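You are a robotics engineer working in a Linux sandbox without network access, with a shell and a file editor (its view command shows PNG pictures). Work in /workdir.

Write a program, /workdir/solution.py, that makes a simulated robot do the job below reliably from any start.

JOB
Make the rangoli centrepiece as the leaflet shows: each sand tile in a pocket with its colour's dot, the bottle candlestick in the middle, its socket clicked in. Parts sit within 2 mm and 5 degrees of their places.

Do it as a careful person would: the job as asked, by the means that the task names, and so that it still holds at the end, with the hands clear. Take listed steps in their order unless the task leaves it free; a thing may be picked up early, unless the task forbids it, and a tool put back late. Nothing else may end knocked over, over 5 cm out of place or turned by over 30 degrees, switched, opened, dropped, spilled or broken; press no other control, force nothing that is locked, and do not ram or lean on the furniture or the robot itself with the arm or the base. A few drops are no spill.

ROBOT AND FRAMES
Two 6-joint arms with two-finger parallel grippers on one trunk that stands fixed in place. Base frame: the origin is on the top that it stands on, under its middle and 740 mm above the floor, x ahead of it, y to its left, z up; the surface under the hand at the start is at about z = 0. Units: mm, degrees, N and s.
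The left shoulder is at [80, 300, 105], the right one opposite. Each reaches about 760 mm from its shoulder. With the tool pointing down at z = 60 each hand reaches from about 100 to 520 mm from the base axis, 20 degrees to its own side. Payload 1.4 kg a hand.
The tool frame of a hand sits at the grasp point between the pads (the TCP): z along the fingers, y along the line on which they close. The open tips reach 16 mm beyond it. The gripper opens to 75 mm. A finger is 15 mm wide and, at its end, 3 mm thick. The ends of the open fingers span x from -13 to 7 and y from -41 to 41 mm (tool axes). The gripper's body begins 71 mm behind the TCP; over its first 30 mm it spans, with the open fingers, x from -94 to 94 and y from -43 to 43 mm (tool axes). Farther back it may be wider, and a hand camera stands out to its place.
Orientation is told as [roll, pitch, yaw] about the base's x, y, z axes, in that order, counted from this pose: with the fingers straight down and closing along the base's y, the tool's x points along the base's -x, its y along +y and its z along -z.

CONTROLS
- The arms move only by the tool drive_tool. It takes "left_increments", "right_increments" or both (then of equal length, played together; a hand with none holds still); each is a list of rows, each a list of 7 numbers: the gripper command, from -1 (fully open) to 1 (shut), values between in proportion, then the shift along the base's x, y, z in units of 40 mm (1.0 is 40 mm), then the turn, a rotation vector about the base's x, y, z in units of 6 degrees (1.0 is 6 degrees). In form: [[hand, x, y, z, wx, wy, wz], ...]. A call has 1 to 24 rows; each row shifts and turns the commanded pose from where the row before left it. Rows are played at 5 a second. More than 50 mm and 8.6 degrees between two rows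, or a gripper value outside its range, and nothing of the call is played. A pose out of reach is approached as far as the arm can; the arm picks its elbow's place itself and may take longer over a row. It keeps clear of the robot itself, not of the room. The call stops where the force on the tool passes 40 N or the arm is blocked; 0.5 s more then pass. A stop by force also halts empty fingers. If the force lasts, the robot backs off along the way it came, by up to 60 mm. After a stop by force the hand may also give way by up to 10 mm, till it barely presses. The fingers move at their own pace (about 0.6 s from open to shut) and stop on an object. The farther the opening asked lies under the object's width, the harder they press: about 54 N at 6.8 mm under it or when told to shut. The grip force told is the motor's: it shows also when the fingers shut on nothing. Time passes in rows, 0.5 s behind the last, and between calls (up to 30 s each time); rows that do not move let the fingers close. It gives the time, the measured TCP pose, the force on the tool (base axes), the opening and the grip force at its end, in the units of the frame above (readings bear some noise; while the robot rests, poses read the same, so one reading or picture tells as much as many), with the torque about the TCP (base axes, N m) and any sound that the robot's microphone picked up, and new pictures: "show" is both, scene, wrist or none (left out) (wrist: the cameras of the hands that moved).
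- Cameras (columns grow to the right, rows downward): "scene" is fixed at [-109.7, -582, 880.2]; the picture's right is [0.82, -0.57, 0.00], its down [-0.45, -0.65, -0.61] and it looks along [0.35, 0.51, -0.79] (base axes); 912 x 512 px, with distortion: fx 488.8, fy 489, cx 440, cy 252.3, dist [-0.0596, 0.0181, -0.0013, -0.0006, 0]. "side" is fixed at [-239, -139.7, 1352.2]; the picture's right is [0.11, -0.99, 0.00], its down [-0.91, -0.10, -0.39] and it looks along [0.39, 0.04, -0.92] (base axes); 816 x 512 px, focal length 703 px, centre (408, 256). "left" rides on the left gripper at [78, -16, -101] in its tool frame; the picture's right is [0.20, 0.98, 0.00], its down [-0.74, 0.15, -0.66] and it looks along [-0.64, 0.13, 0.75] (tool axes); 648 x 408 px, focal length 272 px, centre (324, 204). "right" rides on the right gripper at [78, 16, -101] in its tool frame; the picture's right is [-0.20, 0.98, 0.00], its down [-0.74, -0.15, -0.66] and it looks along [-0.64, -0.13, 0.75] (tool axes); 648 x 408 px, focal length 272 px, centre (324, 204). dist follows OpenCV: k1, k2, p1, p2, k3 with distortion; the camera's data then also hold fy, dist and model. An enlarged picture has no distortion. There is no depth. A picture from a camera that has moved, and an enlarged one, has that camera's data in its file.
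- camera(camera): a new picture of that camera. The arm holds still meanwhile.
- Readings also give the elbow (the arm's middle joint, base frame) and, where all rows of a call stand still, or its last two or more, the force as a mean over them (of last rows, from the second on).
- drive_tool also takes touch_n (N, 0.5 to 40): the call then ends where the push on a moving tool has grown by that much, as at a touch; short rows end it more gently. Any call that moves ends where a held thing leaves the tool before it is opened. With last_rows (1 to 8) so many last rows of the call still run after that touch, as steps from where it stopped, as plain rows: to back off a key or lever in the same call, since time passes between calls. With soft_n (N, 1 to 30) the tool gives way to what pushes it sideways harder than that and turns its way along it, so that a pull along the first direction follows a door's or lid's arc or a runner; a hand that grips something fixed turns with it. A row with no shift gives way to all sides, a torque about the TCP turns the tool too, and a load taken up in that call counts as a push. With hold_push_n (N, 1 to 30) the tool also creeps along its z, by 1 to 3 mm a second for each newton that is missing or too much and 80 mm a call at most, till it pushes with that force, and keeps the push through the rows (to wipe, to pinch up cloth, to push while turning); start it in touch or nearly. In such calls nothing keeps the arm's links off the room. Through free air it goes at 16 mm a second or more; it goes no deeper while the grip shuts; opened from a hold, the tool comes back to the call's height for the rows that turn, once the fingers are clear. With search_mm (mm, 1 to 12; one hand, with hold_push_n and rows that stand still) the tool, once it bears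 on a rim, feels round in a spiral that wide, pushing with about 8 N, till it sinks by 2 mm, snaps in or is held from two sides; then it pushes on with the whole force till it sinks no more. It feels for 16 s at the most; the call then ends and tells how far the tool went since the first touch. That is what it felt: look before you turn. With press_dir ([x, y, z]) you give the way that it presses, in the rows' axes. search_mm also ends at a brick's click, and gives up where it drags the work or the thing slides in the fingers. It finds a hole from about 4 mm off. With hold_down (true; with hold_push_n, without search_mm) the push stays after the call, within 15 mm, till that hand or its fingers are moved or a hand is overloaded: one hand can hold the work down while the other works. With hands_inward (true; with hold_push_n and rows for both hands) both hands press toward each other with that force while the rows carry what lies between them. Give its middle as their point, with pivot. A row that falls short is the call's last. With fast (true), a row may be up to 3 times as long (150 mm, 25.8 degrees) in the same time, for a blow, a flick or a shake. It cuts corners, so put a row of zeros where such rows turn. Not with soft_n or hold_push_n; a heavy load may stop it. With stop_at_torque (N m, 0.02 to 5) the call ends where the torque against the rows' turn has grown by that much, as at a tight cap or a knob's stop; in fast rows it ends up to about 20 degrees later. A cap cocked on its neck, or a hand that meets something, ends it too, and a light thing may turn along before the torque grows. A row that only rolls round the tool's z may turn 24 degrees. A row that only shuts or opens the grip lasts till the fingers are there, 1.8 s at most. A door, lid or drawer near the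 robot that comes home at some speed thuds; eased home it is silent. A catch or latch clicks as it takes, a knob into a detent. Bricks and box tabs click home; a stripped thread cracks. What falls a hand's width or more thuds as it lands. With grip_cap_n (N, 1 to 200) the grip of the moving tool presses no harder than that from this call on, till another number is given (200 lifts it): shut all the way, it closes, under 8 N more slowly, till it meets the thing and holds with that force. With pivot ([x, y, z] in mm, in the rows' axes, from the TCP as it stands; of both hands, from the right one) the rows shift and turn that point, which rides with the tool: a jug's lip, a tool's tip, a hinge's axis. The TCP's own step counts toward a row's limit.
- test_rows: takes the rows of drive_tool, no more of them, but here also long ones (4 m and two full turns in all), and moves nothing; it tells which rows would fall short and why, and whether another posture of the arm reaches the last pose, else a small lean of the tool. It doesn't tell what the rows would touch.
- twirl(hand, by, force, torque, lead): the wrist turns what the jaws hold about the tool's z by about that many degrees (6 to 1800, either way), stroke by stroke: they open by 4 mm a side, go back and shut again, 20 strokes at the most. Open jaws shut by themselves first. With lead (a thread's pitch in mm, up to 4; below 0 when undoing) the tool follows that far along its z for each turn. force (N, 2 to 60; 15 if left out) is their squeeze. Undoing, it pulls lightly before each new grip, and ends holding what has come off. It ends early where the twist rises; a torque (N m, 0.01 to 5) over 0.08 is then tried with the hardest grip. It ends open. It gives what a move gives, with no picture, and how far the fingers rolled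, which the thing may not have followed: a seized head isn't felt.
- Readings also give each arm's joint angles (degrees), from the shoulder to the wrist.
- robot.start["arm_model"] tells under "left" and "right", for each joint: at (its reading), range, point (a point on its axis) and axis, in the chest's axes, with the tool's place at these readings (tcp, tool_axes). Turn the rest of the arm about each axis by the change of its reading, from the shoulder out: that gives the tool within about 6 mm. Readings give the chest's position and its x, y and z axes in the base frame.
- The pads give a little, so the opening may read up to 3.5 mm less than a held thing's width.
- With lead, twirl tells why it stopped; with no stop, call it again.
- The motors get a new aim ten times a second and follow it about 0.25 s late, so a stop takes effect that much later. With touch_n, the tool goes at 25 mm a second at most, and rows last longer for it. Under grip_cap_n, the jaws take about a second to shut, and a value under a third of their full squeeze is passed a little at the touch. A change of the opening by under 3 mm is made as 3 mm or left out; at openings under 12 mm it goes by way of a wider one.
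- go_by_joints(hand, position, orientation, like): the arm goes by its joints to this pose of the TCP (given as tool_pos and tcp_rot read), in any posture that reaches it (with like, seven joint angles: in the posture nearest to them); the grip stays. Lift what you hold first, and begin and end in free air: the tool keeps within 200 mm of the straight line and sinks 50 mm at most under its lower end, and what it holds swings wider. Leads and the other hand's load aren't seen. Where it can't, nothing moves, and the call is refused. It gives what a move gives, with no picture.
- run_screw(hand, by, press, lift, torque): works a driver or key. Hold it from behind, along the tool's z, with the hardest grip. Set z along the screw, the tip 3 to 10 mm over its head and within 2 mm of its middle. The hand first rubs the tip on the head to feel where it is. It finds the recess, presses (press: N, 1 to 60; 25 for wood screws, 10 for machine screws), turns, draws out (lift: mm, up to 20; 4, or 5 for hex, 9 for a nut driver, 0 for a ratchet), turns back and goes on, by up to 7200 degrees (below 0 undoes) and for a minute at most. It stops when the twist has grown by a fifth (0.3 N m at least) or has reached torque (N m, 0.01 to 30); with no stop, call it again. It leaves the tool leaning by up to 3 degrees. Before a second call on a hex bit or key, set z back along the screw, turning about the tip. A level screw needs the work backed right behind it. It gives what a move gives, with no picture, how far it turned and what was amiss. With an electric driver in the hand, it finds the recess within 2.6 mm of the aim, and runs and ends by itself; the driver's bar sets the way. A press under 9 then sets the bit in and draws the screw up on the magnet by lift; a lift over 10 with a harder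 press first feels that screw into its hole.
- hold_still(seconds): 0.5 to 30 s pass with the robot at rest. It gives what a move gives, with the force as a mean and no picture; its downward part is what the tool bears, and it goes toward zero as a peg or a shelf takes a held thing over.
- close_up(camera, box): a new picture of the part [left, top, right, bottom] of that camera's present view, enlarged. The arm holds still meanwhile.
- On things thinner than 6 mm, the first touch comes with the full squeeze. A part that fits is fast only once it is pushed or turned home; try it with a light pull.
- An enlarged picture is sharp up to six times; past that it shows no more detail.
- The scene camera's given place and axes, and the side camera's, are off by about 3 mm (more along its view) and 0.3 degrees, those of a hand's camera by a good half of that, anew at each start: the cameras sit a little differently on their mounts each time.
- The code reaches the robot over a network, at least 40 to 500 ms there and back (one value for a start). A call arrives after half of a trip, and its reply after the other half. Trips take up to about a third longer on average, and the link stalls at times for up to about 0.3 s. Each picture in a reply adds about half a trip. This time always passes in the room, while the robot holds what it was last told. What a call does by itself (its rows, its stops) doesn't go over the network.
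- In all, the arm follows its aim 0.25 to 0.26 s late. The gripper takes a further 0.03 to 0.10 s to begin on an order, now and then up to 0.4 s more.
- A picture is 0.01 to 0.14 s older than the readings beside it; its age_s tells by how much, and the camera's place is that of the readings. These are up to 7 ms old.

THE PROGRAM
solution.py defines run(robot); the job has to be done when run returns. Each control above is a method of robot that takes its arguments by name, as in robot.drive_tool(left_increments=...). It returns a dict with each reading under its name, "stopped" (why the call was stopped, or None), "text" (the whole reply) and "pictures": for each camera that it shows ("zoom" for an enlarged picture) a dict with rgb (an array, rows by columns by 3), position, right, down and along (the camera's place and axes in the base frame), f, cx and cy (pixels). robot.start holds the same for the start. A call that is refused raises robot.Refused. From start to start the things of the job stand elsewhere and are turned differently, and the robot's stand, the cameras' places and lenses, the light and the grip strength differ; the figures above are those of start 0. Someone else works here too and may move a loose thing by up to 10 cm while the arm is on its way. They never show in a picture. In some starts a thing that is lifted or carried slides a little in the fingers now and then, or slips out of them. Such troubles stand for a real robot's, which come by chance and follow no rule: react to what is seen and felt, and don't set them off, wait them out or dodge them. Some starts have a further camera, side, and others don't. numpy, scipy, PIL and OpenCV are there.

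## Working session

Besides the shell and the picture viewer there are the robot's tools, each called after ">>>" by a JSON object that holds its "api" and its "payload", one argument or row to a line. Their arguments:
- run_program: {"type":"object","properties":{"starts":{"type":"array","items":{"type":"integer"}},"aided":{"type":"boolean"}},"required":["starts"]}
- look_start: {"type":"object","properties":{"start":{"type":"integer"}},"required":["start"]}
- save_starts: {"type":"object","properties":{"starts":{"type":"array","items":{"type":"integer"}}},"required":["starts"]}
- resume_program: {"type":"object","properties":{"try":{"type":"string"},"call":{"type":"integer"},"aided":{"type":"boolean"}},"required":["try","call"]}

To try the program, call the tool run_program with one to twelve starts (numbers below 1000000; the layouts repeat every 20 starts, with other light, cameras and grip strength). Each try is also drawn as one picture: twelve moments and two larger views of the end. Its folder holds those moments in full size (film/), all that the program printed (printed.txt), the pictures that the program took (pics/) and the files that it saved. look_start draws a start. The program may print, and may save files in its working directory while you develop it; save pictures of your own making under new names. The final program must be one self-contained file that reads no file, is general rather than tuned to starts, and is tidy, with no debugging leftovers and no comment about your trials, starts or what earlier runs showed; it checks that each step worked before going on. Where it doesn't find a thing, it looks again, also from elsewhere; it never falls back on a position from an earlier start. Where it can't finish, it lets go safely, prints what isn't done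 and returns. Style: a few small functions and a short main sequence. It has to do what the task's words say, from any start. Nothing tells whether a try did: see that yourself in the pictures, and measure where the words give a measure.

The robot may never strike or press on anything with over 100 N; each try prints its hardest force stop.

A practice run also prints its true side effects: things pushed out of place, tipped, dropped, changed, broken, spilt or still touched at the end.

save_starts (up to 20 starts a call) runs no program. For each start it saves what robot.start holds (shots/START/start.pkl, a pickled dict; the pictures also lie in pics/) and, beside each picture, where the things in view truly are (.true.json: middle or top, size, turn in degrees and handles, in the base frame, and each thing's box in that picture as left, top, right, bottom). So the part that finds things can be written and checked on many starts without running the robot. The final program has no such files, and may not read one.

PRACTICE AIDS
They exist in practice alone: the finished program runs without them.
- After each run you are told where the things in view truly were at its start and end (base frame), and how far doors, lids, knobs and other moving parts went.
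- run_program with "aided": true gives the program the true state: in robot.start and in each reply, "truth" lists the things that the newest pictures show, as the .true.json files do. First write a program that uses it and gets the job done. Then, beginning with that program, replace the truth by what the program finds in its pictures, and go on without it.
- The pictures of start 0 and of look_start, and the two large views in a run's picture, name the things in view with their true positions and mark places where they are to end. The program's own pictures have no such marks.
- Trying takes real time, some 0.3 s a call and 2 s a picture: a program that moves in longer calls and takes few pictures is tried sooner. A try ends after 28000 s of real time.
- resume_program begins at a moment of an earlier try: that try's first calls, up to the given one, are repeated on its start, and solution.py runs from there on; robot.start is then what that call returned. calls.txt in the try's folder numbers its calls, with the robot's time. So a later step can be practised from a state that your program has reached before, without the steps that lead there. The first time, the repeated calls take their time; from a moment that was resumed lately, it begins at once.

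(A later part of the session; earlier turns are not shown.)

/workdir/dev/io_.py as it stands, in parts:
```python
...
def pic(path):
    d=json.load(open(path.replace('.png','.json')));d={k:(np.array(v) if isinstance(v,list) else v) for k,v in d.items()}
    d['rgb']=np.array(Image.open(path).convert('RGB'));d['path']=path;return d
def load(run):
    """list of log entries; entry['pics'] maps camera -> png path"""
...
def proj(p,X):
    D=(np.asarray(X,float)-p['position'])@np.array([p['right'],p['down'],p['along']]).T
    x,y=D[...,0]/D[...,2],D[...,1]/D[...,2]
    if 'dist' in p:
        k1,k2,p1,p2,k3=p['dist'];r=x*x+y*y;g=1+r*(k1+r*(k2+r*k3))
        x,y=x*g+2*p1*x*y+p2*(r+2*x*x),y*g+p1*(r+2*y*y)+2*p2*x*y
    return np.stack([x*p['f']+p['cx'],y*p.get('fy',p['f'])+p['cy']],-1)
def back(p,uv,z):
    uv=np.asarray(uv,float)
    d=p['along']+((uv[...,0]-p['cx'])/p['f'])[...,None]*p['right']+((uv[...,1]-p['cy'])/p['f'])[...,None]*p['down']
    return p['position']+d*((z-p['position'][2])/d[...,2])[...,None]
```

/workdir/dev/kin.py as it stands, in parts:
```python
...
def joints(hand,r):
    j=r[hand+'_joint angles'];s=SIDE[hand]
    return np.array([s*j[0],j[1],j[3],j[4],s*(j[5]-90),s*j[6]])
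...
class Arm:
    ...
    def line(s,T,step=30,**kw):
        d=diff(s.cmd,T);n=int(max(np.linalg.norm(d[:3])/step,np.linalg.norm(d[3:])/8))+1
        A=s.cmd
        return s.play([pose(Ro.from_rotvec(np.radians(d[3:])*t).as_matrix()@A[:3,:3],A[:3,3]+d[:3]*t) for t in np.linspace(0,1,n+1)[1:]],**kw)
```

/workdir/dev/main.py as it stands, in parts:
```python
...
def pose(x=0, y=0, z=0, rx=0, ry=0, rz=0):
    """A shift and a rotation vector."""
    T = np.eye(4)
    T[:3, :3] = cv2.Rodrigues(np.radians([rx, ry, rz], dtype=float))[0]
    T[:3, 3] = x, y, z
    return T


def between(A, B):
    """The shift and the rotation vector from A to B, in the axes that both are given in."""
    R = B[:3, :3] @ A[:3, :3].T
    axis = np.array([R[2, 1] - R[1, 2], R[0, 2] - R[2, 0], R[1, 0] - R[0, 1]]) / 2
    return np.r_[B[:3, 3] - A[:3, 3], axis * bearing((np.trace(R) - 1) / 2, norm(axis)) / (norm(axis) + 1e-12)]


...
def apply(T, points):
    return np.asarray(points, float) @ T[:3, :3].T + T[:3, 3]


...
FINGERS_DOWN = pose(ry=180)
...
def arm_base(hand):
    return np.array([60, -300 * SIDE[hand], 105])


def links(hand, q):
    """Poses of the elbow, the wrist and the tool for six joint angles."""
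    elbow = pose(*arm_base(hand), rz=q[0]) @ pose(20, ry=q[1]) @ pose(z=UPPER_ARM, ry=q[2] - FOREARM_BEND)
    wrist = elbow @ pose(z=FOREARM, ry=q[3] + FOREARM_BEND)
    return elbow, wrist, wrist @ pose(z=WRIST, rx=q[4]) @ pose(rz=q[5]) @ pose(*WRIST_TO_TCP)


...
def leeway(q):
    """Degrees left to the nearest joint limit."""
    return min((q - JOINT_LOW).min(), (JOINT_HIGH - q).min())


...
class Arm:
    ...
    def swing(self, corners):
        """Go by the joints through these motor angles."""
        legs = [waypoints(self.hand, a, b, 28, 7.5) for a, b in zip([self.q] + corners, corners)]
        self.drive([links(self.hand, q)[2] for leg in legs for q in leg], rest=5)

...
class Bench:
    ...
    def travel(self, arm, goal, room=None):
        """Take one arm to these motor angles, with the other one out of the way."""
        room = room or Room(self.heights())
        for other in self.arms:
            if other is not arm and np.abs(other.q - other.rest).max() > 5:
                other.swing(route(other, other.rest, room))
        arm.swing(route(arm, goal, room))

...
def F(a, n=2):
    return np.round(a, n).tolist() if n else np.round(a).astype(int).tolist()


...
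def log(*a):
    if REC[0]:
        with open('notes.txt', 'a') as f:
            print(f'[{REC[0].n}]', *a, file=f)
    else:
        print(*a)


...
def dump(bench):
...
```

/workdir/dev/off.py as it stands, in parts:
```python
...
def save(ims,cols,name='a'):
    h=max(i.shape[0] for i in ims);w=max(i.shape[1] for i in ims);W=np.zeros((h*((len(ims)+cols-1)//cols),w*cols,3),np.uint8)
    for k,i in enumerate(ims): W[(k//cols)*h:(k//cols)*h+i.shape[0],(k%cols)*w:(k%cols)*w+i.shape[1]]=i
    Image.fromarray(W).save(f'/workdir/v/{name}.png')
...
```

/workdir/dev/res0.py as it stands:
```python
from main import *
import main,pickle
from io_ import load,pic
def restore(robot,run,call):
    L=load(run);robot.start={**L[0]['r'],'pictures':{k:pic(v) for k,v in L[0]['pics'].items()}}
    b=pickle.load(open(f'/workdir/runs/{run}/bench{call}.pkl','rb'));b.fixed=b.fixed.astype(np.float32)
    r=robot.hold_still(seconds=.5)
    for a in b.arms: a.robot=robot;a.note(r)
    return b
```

View /workdir/v/a.png

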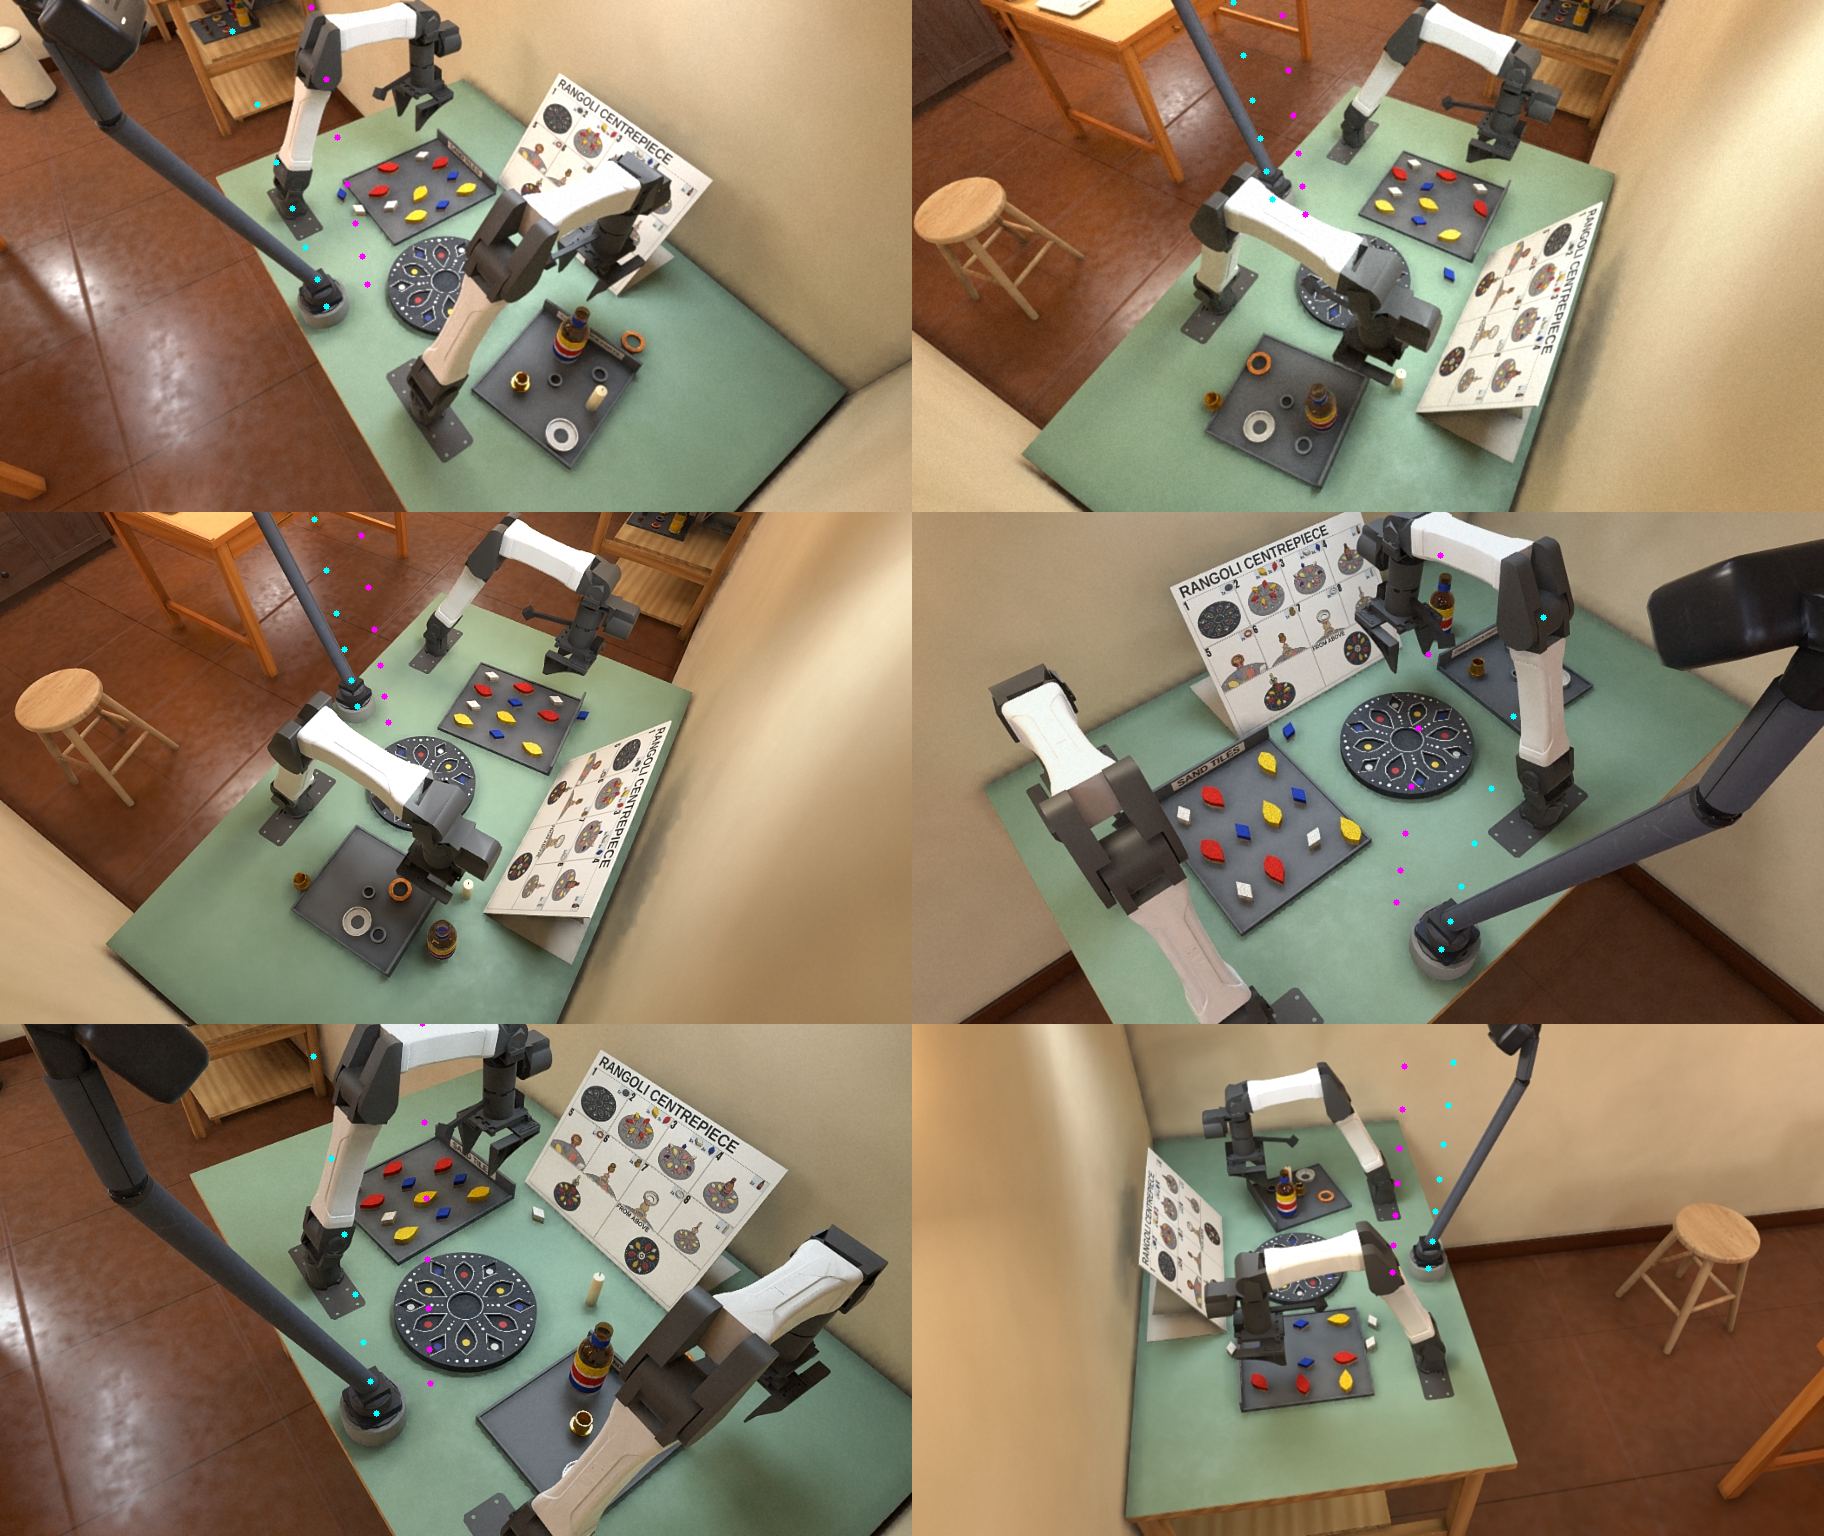

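```bash
cd /workdir/dev; python - <<'E'
from off import *
from io_ import back
import kin
for run,ns,h in(('011_start4',(546,547,673,674,830,831,832),'right'),('012_start9',(47,49,51),'left'),('011_start17',(62,64),'right')):
    L=[json.loads(l) for l in open(f'../runs/{run}/log.jsonl')]
    for n in ns:
        r=L[n]['r']
        if h+'_force' not in r: continue
        q=kin.joints(h,r);e,w,t=links(h,q)
        print(run,n,F(q,0),'elbow',F(e[:3,3],0),'wrist',F(w[:3,3],0),'tcp',F(t[:3,3],0),'F',r[h+'_force'],str(r['stopped'])[:90])
L=[json.loads(l) for l in open(f'../runs/011_start4/log.jsonl')]
print([l for l in L[831]['r']['text'].split('\n') if 'lean' in l or 'hardest' in l or 'stop' in l])
p=pic('/workdir/shots/4/pics/000_scene.png');print(back(p,np.array([[107,432],[205,510],[442,82],[692,180],[560,510]]),0))
p=pic('/workdir/shots/9/pics/000_scene.png');print(back(p,np.array([[110,455],[180,510],[442,88],[700,175]]),0))
E
```

```text
011_start4 547 [-61, 27, 76, 71, -10, 67] elbow [128, -422, 340] wrist [251, -642, 343] tcp [315, -615, 112] F [0.3, -0.9, 0.2] stopped in row 16 (right hand): the arm was blocked; the commanded pose is now the measure
011_start4 673 [-51, 40, 45, 80, -5, -90] elbow [180, -449, 306] wrist [329, -635, 387] tcp [346, -704, 153] F [-0.7, 4.0, 0.1] stopped in row 4 (right hand): the force on the tool passed its limit at 40 N (the reading
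011_start4 674 [-53, 39, 47, 80, -6, -79] elbow [172, -448, 311] wrist [317, -639, 388] tcp [328, -695, 149] F [7.5, 2.9, 2.9] stopped in row 4 (right hand): the arm was blocked; the commanded pose is now the measured
011_start4 830 [-37, 48, 41, 73, 0, -20] elbow [234, -429, 281] wrist [429, -575, 347] tcp [449, -609, 105] F [-7.0, 6.5, -2.2] None
011_start4 831 [-48, 48, 41, 74, -10, -5] elbow [206, -462, 280] wrist [370, -643, 340] tcp [404, -644, 99] F [-0.2, 12.4, -1.9] stopped in row 7 (right hand): the arm was blocked (forearm on something outside); the com
011_start4 832 [-48, 48, 41, 77, -9, 3] elbow [204, -462, 281] wrist [366, -645, 344] tcp [397, -639, 102] F [12.1, 2.6, 4.3] stopped in row 3 (right hand): the arm was blocked (forearm on something outside); the com
012_start9 49 [-88, 28, 53, 82, -36, 101] elbow [65, 154, 337] wrist [72, -79, 433] tcp [207, -135, 261] F [8.6, 2.6, 11.4] None
012_start9 51 [-60, 19, 61, 73, 0, -46] elbow [113, 206, 354] wrist [227, 5, 455] tcp [240, -80, 226] F [3.5, -5.8, 5.5] None
011_start17 64 [94, 25, 56, 84, 34, -74] elbow [51, -169, 344] wrist [35, 64, 442] tcp [161, 109, 257] F [8.4, -23.4, 12.0] None
['the right forearm leant on something, up to 45 N', 'hardest press of base, trunk or arm so far: 42 N', 'stops so far: 9, the hardest at 49 N', 'stopped in row 7 (right hand): the arm was blocked (forearm on something outside); the commanded pose is now the measured one']
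[[ -49.57 -721.06    0.  ]
 [ 208.88 -715.04    0.  ]
 [ -52.21  508.91    0.  ]
 [ 729.31  508.1     0.  ]
 [ 739.6  -388.69    0.  ]]
[[ -43.28 -718.51    0.  ]
 [ 131.92 -720.45    0.  ]
 [ -43.16  506.3     0.  ]
 [ 733.81  505.96    0.  ]]
```

```bash
cd /workdir/dev; cat > resume.py <<'E'
from res0 import *
def go(robot):
    b=restore(robot,'012_start0',92);arm=b.arms[0];rng=np.random.default_rng(0);out=[]
    def P(r,z,swing,yaw,pitch): return pose(*arm_base('left')[:2],0,rz=swing)@pose(r,0,z,rz=yaw)@pose(ry=-pitch)@FINGERS_DOWN
    for yaw0 in (0,60,-60):
        b.travel(arm,joints('left',P(270,120,0,yaw0,10)))
        n=0
        while n<150:
            T=P(rng.uniform(80,260),rng.uniform(15,200)*rng.uniform(.3,1),rng.uniform(-10,10),yaw0+rng.uniform(-55,55),rng.uniform(-30,45));q=joints('left',T)
            if leeway(q)<2: continue
            n+=1;r=robot.test_rows(left_increments=[[-1,*map(float,between(arm.reading,T)/[40,40,40,6,6,6])]]);out.append((q,r['text']))
    pickle.dump(out,open('/workdir/dev/guard.pkl','wb'))
E

```

```text
(no output)
```

>>> {"api": "resume_program", "payload": {
  "try": "012_start0",
  "call": 92
}}

```text
start 0: the program ran to its end; ended at 385 s after 455 calls; force stops 0; side effects: none; picture: runs/014_start0/film.png
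truly, at the start (base frame, mm): rangoli slate middle [241.0, -96.0, 10.0], turned 93.0 degrees; red petal tile middle [257.0, 219.0, 15.0], turned -8.0 degrees; yellow petal tile middle [336.0, 154.0, 15.0], turned 28.0 degrees; red petal tile middle [441.0, 219.0, 15.0], turned 9.0 degrees; yellow petal tile middle [288.0, 96.0, 15.0], turned -10.0 degrees; red petal tile middle [320.0, 281.0, 15.0], turned -29.0 degrees; yellow petal tile middle [441.0, 103.0, 15.0], turned -8.0 degrees; blue diamond tile middle [362.0, 92.0, 15.0], turned 179.0 degrees; white diamond tile middle [189.0, 199.0, 9.0], turned 113.0 degrees; blue diamond tile middle [441.0, 161.0, 15.0], turned 6.0 degrees; white diamond tile middle [257.0, 161.0, 15.0], turned 3.0 degrees; blue diamond tile middle [179.0, 269.0, 9.0], turned -105.0 degrees; white diamond tile middle [419.0, 271.0, 15.0], turned -8.0 degrees; striped stubby bottle middle [344.0, -362.0, 81.0], turned -106.0 degrees; orange neck ring middle [471.0, -424.0, 6.0], turned -1.0 degrees; drip dish middle [224.0, -480.0, 12.0], turned 138.0 degrees
truly, at the end (base frame, mm): rangoli slate middle [241.0, -96.0, 10.0], turned 93.0 degrees; red petal tile middle [257.0, 219.0, 15.0], turned -8.0 degrees; yellow petal tile middle [336.0, 154.0, 15.0], turned 28.0 degrees; red petal tile middle [441.0, 219.0, 15.0], turned 9.0 degrees; yellow petal tile middle [288.0, 96.0, 15.0], turned -10.0 degrees; red petal tile middle [320.0, 281.0, 15.0], turned -29.0 degrees; yellow petal tile middle [441.0, 103.0, 15.0], turned -8.0 degrees; blue diamond tile middle [362.0, 92.0, 15.0], turned 179.0 degrees; white diamond tile middle [189.0, 199.0, 9.0], turned 113.0 degrees; blue diamond tile middle [441.0, 161.0, 15.0], turned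 6.0 degrees; white diamond tile middle [257.0, 161.0, 15.0], turned 3.0 degrees; blue diamond tile middle [179.0, 269.0, 9.0], turned -105.0 degrees; white diamond tile middle [419.0, 271.0, 15.0], turned -8.0 degrees; striped stubby bottle middle [344.0, -362.0, 81.0], turned -106.0 degrees; orange neck ring middle [471.0, -424.0, 6.0], turned -1.0 degrees; drip dish middle [224.0, -480.0, 12.0], turned 138.0 degrees
```

```bash
cd /workdir/dev; cat > t38.py <<'E'
from off import *
import pickle,re,collections
from scipy.optimize import minimize
G=pickle.load(open('guard.pkl','rb'))
print(collections.Counter(re.sub(r'[\d.]+','N',t)[:130] for q,t in G).most_common(4))
Q=np.array([q for q,t in G]);Y=np.array(['meet' in t for q,t in G]);ok=np.array(['meet' in t or 'short' not in t for q,t in G]);Q,Y=Q[ok],Y[ok];print(len(Y),Y.sum())
K=[links('left',q) for q in Q];T=np.array([k[2] for k in K]);E=np.array([k[0][:3,3] for k in K])
B=arm_base('left')
def seg(P,A,C):
    d=C-A;t=np.clip(((P-A)*d).sum(-1)/(d*d).sum(-1),0,1);return norm(P-A-t[:,None]*d,axis=1)
S=np.array([apply(pose(*B,rz=q[0]),[20,0,0]) for q in Q])
def gap(p):
    C=T[:,:3,:3]@p[:3]+T[:,:3,3]
    return np.minimum(seg(C,S,E)-p[3],seg(C,B*[1,1,0]+0*S,B+0*S)-p[4])
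r=minimize(lambda p:np.logaddexp(0,gap(p)/4*np.where(Y,1,-1)).sum(),[78,-16,-101,80,90],method='Nelder-Mead',options=dict(maxiter=3000))
g=gap(r.x);print(r.x,r.fun,'blocked max',np.sort(g[Y])[-8:],'free min',np.sort(g[~Y])[:8])
g=gap(np.array([78,-16,-101,0,0]));print('blocked max',np.sort(g[Y])[-12:],'free min',np.sort(g[~Y])[:8])
for i in np.argsort(-g*Y)[:6]: print(F(Q[i],0),F(T[i,:3,3]-B*[1,1,0],0),round(g[i]))
E
python t38.py
```

```text
[('every row is in reach', 352), ("left hand would fall short: row N (row N: the arm would meet the robot's body; short by N mm and N degrees; no clear posture reach", 97), ("left hand would fall short: row N (row N: the arm would meet the robot's body; short by N mm and N degrees; another posture of the", 1)]
450 98
[   3.74   -3.31 -108.83  113.63  132.8 ] 109.03813348413246 blocked max [ 7.48  8.08 10.17 13.3  16.34 19.43 19.62 21.65] free min [-56.89 -39.99 -25.56 -18.28 -17.82 -17.06 -12.29 -11.04]
blocked max [131.9  135.16 136.71 139.11 143.59 144.82 148.72 151.92 153.8  161.5  167.71 179.97] free min [55.3  57.95 58.33 59.19 62.53 63.6  63.73 64.54]
[-7, -29, 144, 72, -17, -114] [125, -6, 41] 180
[20, -33, 146, 66, -6, -89] [126, 17, 40] 168
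[-21, -31, 143, 79, -24, -114] [112, -11, 55] 161
[54, -20, 149, 64, 22, -58] [130, 11, 43] 154
[12, -39, 145, 73, -7, -83] [108, 0, 57] 152
[33, -39, 144, 79, 8, -64] [94, -14, 73] 149
```

```bash
cd /workdir/dev; cat >> t38.py <<'E'
print('----')
def gaps(pts):
    C=np.einsum('nij,kj->nki',T[:,:3,:3],pts)+T[:,None,:3,3]
    return np.array([[seg(C[:,k],S,E),seg(C[:,k],B*[1,1,0]+0*S,B+0*S)] for k in range(len(pts))])
def gap(p):
    G=gaps(np.array([p[:3],p[5:8]]));return np.minimum.reduce([G[0,0]-p[3],G[0,1]-p[3]-p[4],G[1,0]-p[8],G[1,1]-p[8]-p[4]])
best=None
for seed in range(8):
    rng=np.random.default_rng(seed)
    r=minimize(lambda p:np.logaddexp(0,gap(p)/3*np.where(Y,1,-1)).sum(),np.array([78,-16,-101,50,10,-40,0,-100,110])+rng.normal(size=9)*15,method='Powell')
    if best is None or r.fun<best.fun: best=r
r=best;g=gap(r.x);print(r.x,r.fun,'blocked max',np.sort(g[Y])[-8:],'free min',np.sort(g[~Y])[:8])
for i in np.argsort(-g*Y)[:5]: print('B',F(Q[i],0),F(T[i,:3,3]-B*[1,1,0],0),round(g[i]))
for i in np.argsort(g*~Y)[:5]: print('F',F(Q[i],0),F(T[i,:3,3]-B*[1,1,0],0),round(g[i]))
print(gap.__name__,[ (round(x)) for x in [0]])
E
python t38.py | sed -n '/----/,$p'
```

```text
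----
[  78.53  -17.48 -120.38   64.48   17.03  -37.23   -3.17  -51.    111.28] 24.16475985048364 blocked max [-0.9  -0.79 -0.55 -0.17  0.32  1.35  1.8   3.05] free min [-5.68 -3.39 -3.35 -2.94 -0.81 -0.69  1.19  1.59]
B [14, -36, 151, 58, -5, -36] [106, 13, 25] 3
B [18, -44, 143, 49, 26, 36] [188, 10, 97] 2
B [20, -48, 141, 69, 20, 46] [119, 15, 90] 1
B [7, -39, 139, 72, 11, 54] [112, 18, 79] 0
B [11, 14, 109, 73, 12, -36] [229, -18, 66] 119
F [-35, -60, 157, 59, -31, -49] [123, -16, 42] -6
F [4, -38, 152, 53, 15, 47] [133, -2, 26] -3
F [4, -47, 134, 80, -5, -19] [81, 4, 115] -3
F [14, -14, 140, 63, 2, -10] [107, 13, 35] -3
F [16, -32, 140, 73, 5, -77] [126, -22, 74] -1
gap [0]
```

```bash
cd /workdir/dev; cat > resume.py <<'E'
from res0 import *
def go(robot):
    b=restore(robot,'012_start0',92);arm,other=b.arms;out=[]
    b.travel(arm,np.array([-60,20,65,75,0,0.]))
    for rest in (other.rest,np.array([-70,-20,75,80,0,0.])):
        other.swing([rest]);n=0;rng=np.random.default_rng(0)
        while n<200:
            q=rng.uniform([-110,0,35,50,-45,-100],[-70,55,90,84,45,100]);T=links('left',q)[2]
            if T[2,3]<20: continue
            n+=1;r=robot.test_rows(left_increments=[[-1,*map(float,between(arm.reading,T)/[40,40,40,6,6,6])]]);out.append((q,r['text'],other.q))
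    pickle.dump(out,open('/workdir/dev/guard2.pkl','wb'))
E

```

```text
(no output)
```

>>> {"api": "resume_program", "payload": {
  "try": "012_start0",
  "call": 92
}}

```text
start 0: the program ran to its end; ended at 373 s after 406 calls; force stops 0; side effects: none; picture: runs/015_start0/film.png
truly, at the start (base frame, mm): rangoli slate middle [241.0, -96.0, 10.0], turned 93.0 degrees; red petal tile middle [257.0, 219.0, 15.0], turned -8.0 degrees; yellow petal tile middle [336.0, 154.0, 15.0], turned 28.0 degrees; red petal tile middle [441.0, 219.0, 15.0], turned 9.0 degrees; yellow petal tile middle [288.0, 96.0, 15.0], turned -10.0 degrees; red petal tile middle [320.0, 281.0, 15.0], turned -29.0 degrees; yellow petal tile middle [441.0, 103.0, 15.0], turned -8.0 degrees; blue diamond tile middle [362.0, 92.0, 15.0], turned 179.0 degrees; white diamond tile middle [189.0, 199.0, 9.0], turned 113.0 degrees; blue diamond tile middle [441.0, 161.0, 15.0], turned 6.0 degrees; white diamond tile middle [257.0, 161.0, 15.0], turned 3.0 degrees; blue diamond tile middle [179.0, 269.0, 9.0], turned -105.0 degrees; white diamond tile middle [419.0, 271.0, 15.0], turned -8.0 degrees; striped stubby bottle middle [344.0, -362.0, 81.0], turned -106.0 degrees; orange neck ring middle [471.0, -424.0, 6.0], turned -1.0 degrees; drip dish middle [224.0, -480.0, 12.0], turned 138.0 degrees
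truly, at the end (base frame, mm): rangoli slate middle [241.0, -96.0, 10.0], turned 93.0 degrees; red petal tile middle [257.0, 219.0, 15.0], turned -8.0 degrees; yellow petal tile middle [336.0, 154.0, 15.0], turned 28.0 degrees; red petal tile middle [441.0, 219.0, 15.0], turned 9.0 degrees; yellow petal tile middle [288.0, 96.0, 15.0], turned -10.0 degrees; red petal tile middle [320.0, 281.0, 15.0], turned -29.0 degrees; yellow petal tile middle [441.0, 103.0, 15.0], turned -8.0 degrees; blue diamond tile middle [362.0, 92.0, 15.0], turned 179.0 degrees; white diamond tile middle [189.0, 199.0, 9.0], turned 113.0 degrees; blue diamond tile middle [441.0, 161.0, 15.0], turned 6.0 degrees; white diamond tile middle [257.0, 161.0, 15.0], turned 3.0 degrees; blue diamond tile middle [179.0, 269.0, 9.0], turned -105.0 degrees; white diamond tile middle [419.0, 271.0, 15.0], turned -8.0 degrees; striped stubby bottle middle [344.0, -362.0, 81.0], turned -106.0 degrees; orange neck ring middle [471.0, -424.0, 6.0], turned -1.0 degrees; drip dish middle [224.0, -480.0, 12.0], turned 138.0 degrees
```

```bash
cd /workdir/dev; cat > t39.py <<'E'
from off import *
import pickle,re,collections
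G=pickle.load(open('guard2.pkl','rb'))
cls=lambda t:'O' if 'other arm' in t else 'B' if 'body' in t else '.' if 'short' not in t else '?'
print(collections.Counter(cls(a[1])+cls(b[1]) for a,b in zip(G[:200],G[200:])))
W=np.array([links('left',q)[1][:3,3] for q,_,_ in G]);T=np.array([links('left',q)[2][:3,3] for q,_,_ in G]);C=np.array([cls(t) for _,t,_ in G])
ims=[]
for sl in (np.s_[:200],np.s_[200:]):
  for a,b in((1,0),(1,2)):
    im=np.full((450,450,3),255,np.uint8)
    for w,c in zip(W[sl],C[sl]): cv2.circle(im,(int(200-w[a]),int(300-w[b]) if b==0 else int(600-w[b])),4,{'O':(255,0,0),'B':(0,0,255),'.':(0,180,0),'?':(180,180,180)}[c],-1)
    cv2.line(im,(200,0),(200,450),0);cv2.line(im,(0,300),(450,300),0);ims.append(im)
save(ims,4)
E
python t39.py
```

```text
Counter({'..': 86, 'OO': 37, 'BB': 23, '.O': 16, '??': 12, 'O.': 12, 'OB': 12, 'BO': 2})
```

View /workdir/v/a.png

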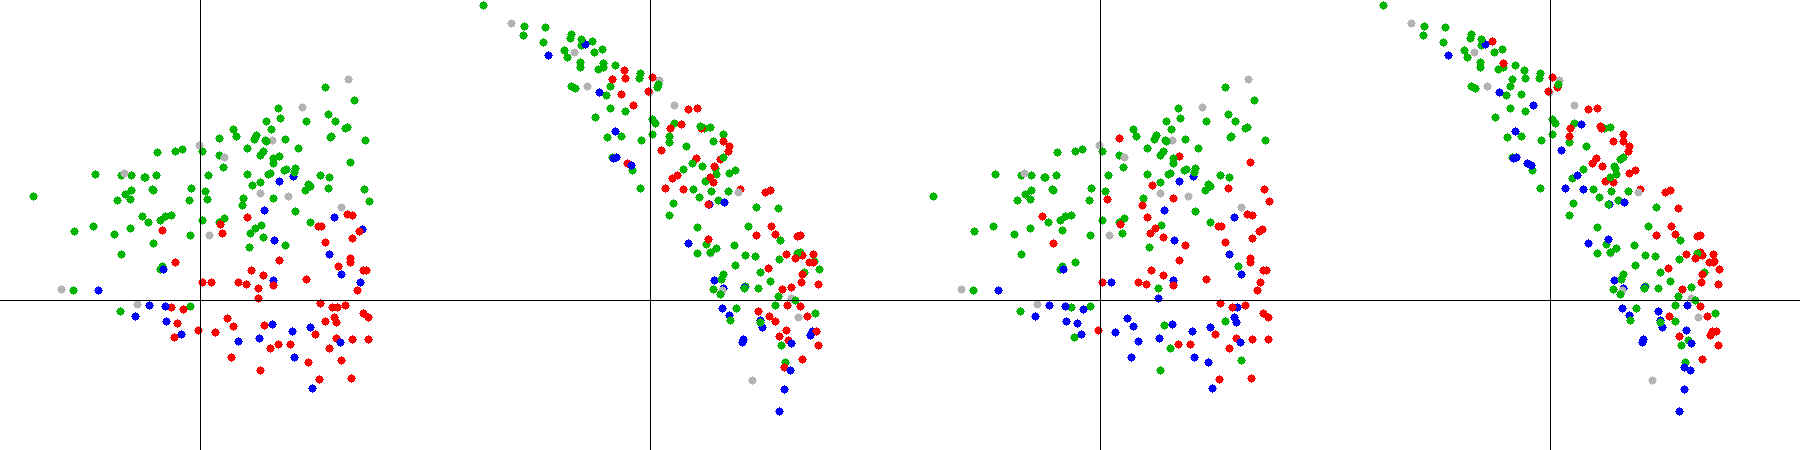

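```bash
cd /workdir/dev; cat > resume.py <<'E'
from res0 import *
def go(robot):
    r=robot.hold_still(seconds=.5);print(r['text'][:700])
    robot.camera(camera='scene')
    with suppress(Exception): robot.camera(camera='side')
E

```

```text
(no output)
```

>>> {"api": "resume_program", "payload": {
  "try": "011_start17",
  "call": 64
}}

```text
start 17: the program ran to its end; ended at 148 s after 3 calls; force stops 0; side effects: none; picture: runs/016_start17/film.png
truly, at the start (base frame, mm): rangoli slate middle [231.0, 91.0, 10.0], turned 87.0 degrees; red petal tile middle [222.0, 411.0, 15.0], turned -2.0 degrees; yellow petal tile middle [320.0, 363.0, 15.0], turned 178.0 degrees; red petal tile middle [405.0, 430.0, 15.0], turned 15.0 degrees; yellow petal tile middle [234.0, 296.0, 15.0], turned -178.0 degrees; red petal tile middle [308.0, 478.0, 15.0], turned 15.0 degrees; yellow petal tile middle [417.0, 314.0, 15.0], turned -2.0 degrees; blue diamond tile middle [325.0, 305.0, 15.0], turned 9.0 degrees; white diamond tile middle [207.0, 472.0, 15.0], turned -23.0 degrees; blue diamond tile middle [411.0, 372.0, 15.0], turned 12.0 degrees; white diamond tile middle [228.0, 354.0, 15.0], turned 9.0 degrees; blue diamond tile middle [314.0, 421.0, 15.0], turned 12.0 degrees; white diamond tile middle [489.0, 206.0, 9.0], turned -93.0 degrees; striped stubby bottle middle [311.0, -134.0, 81.0], turned -87.0 degrees; orange neck ring middle [470.0, -192.0, 6.0], turned 77.0 degrees; drip dish middle [197.0, -255.0, 12.0], turned -87.0 degrees
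truly, at the end (base frame, mm): rangoli slate middle [231.0, 91.0, 10.0], turned 87.0 degrees; red petal tile middle [222.0, 411.0, 15.0], turned -2.0 degrees; yellow petal tile middle [320.0, 363.0, 15.0], turned 178.0 degrees; red petal tile middle [405.0, 430.0, 15.0], turned 15.0 degrees; yellow petal tile middle [234.0, 296.0, 15.0], turned -178.0 degrees; red petal tile middle [308.0, 478.0, 15.0], turned 15.0 degrees; yellow petal tile middle [417.0, 314.0, 15.0], turned -2.0 degrees; blue diamond tile middle [325.0, 305.0, 15.0], turned 9.0 degrees; white diamond tile middle [207.0, 472.0, 15.0], turned -23.0 degrees; blue diamond tile middle [411.0, 372.0, 15.0], turned 12.0 degrees; white diamond tile middle [228.0, 354.0, 15.0], turned 9.0 degrees; blue diamond tile middle [314.0, 421.0, 15.0], turned 12.0 degrees; white diamond tile middle [489.0, 206.0, 9.0], turned -93.0 degrees; striped stubby bottle middle [311.0, -134.0, 81.0], turned -87.0 degrees; orange neck ring middle [470.0, -192.0, 6.0], turned 77.0 degrees; drip dish middle [197.0, -255.0, 12.0], turned -87.0 degrees
time_s: 147.3
left_tool_pos: [138.0, 374.7, 215.1]
left_tcp_rot: [0.0, -38.4, 43.9]
left_force: [3.0, 1.5, 0.4]
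left_mean force: [11.45, -4.4, -3.39]
left_torque: [-0.02, -0.01, -0.03]
left_width: 74.9
left_grip_force: 0.1
left_joint angles: [-43.6, -53.8, 0.0, 115.2, 80.2, 90.2, 0.3]
left_elbow: [-79.9, 167.1, 261.0]
right_tool_pos: [163.9, 105.7, 264.0]
right_tcp_rot: [-27.1, 26.9, 156.6]
right_force: [2.6, -6.3, 4.1]
right_mean force: [7.89, -22.61, 11.83]
right_torque: [-0.04, -0.02, -0.04]
right_width: 74.9
right_grip_force: 0.0
right_joint angles: [93.6, 24.3, 0.0, 55.7, 84.4, 124.5, -74.5]
right_elbow: [52.1, -172.0, 346.0]
the right forearm leant on something, up to 39 N
chest positi
```

```bash
cd /workdir/dev; python - <<'E'
from off import *
from io_ import proj
fs=sorted(glob.glob('../runs/016_start17/pics/*.png'));print(fs[-4:])
ims=[]
for f in fs[-2:]:
    p=pic(f);im=p['rgb'].copy()
    for h,q in(('left',[43.6,-53.8,115.2,80.2,0,0]),('right',[93.6,24.3,55.7,84.4,34.5,-74.5])):
        K=links(h,np.array(q));P=np.array([arm_base(h)]+[k[:3,3] for k in K]);cv2.polylines(im,[proj(p,P).astype(np.int32)],False,(0,255,255),1)
    ims.append(im)
save(ims,2)
E
```

```text
['../runs/016_start17/pics/086_scene.png', '../runs/016_start17/pics/087_side.png']
```

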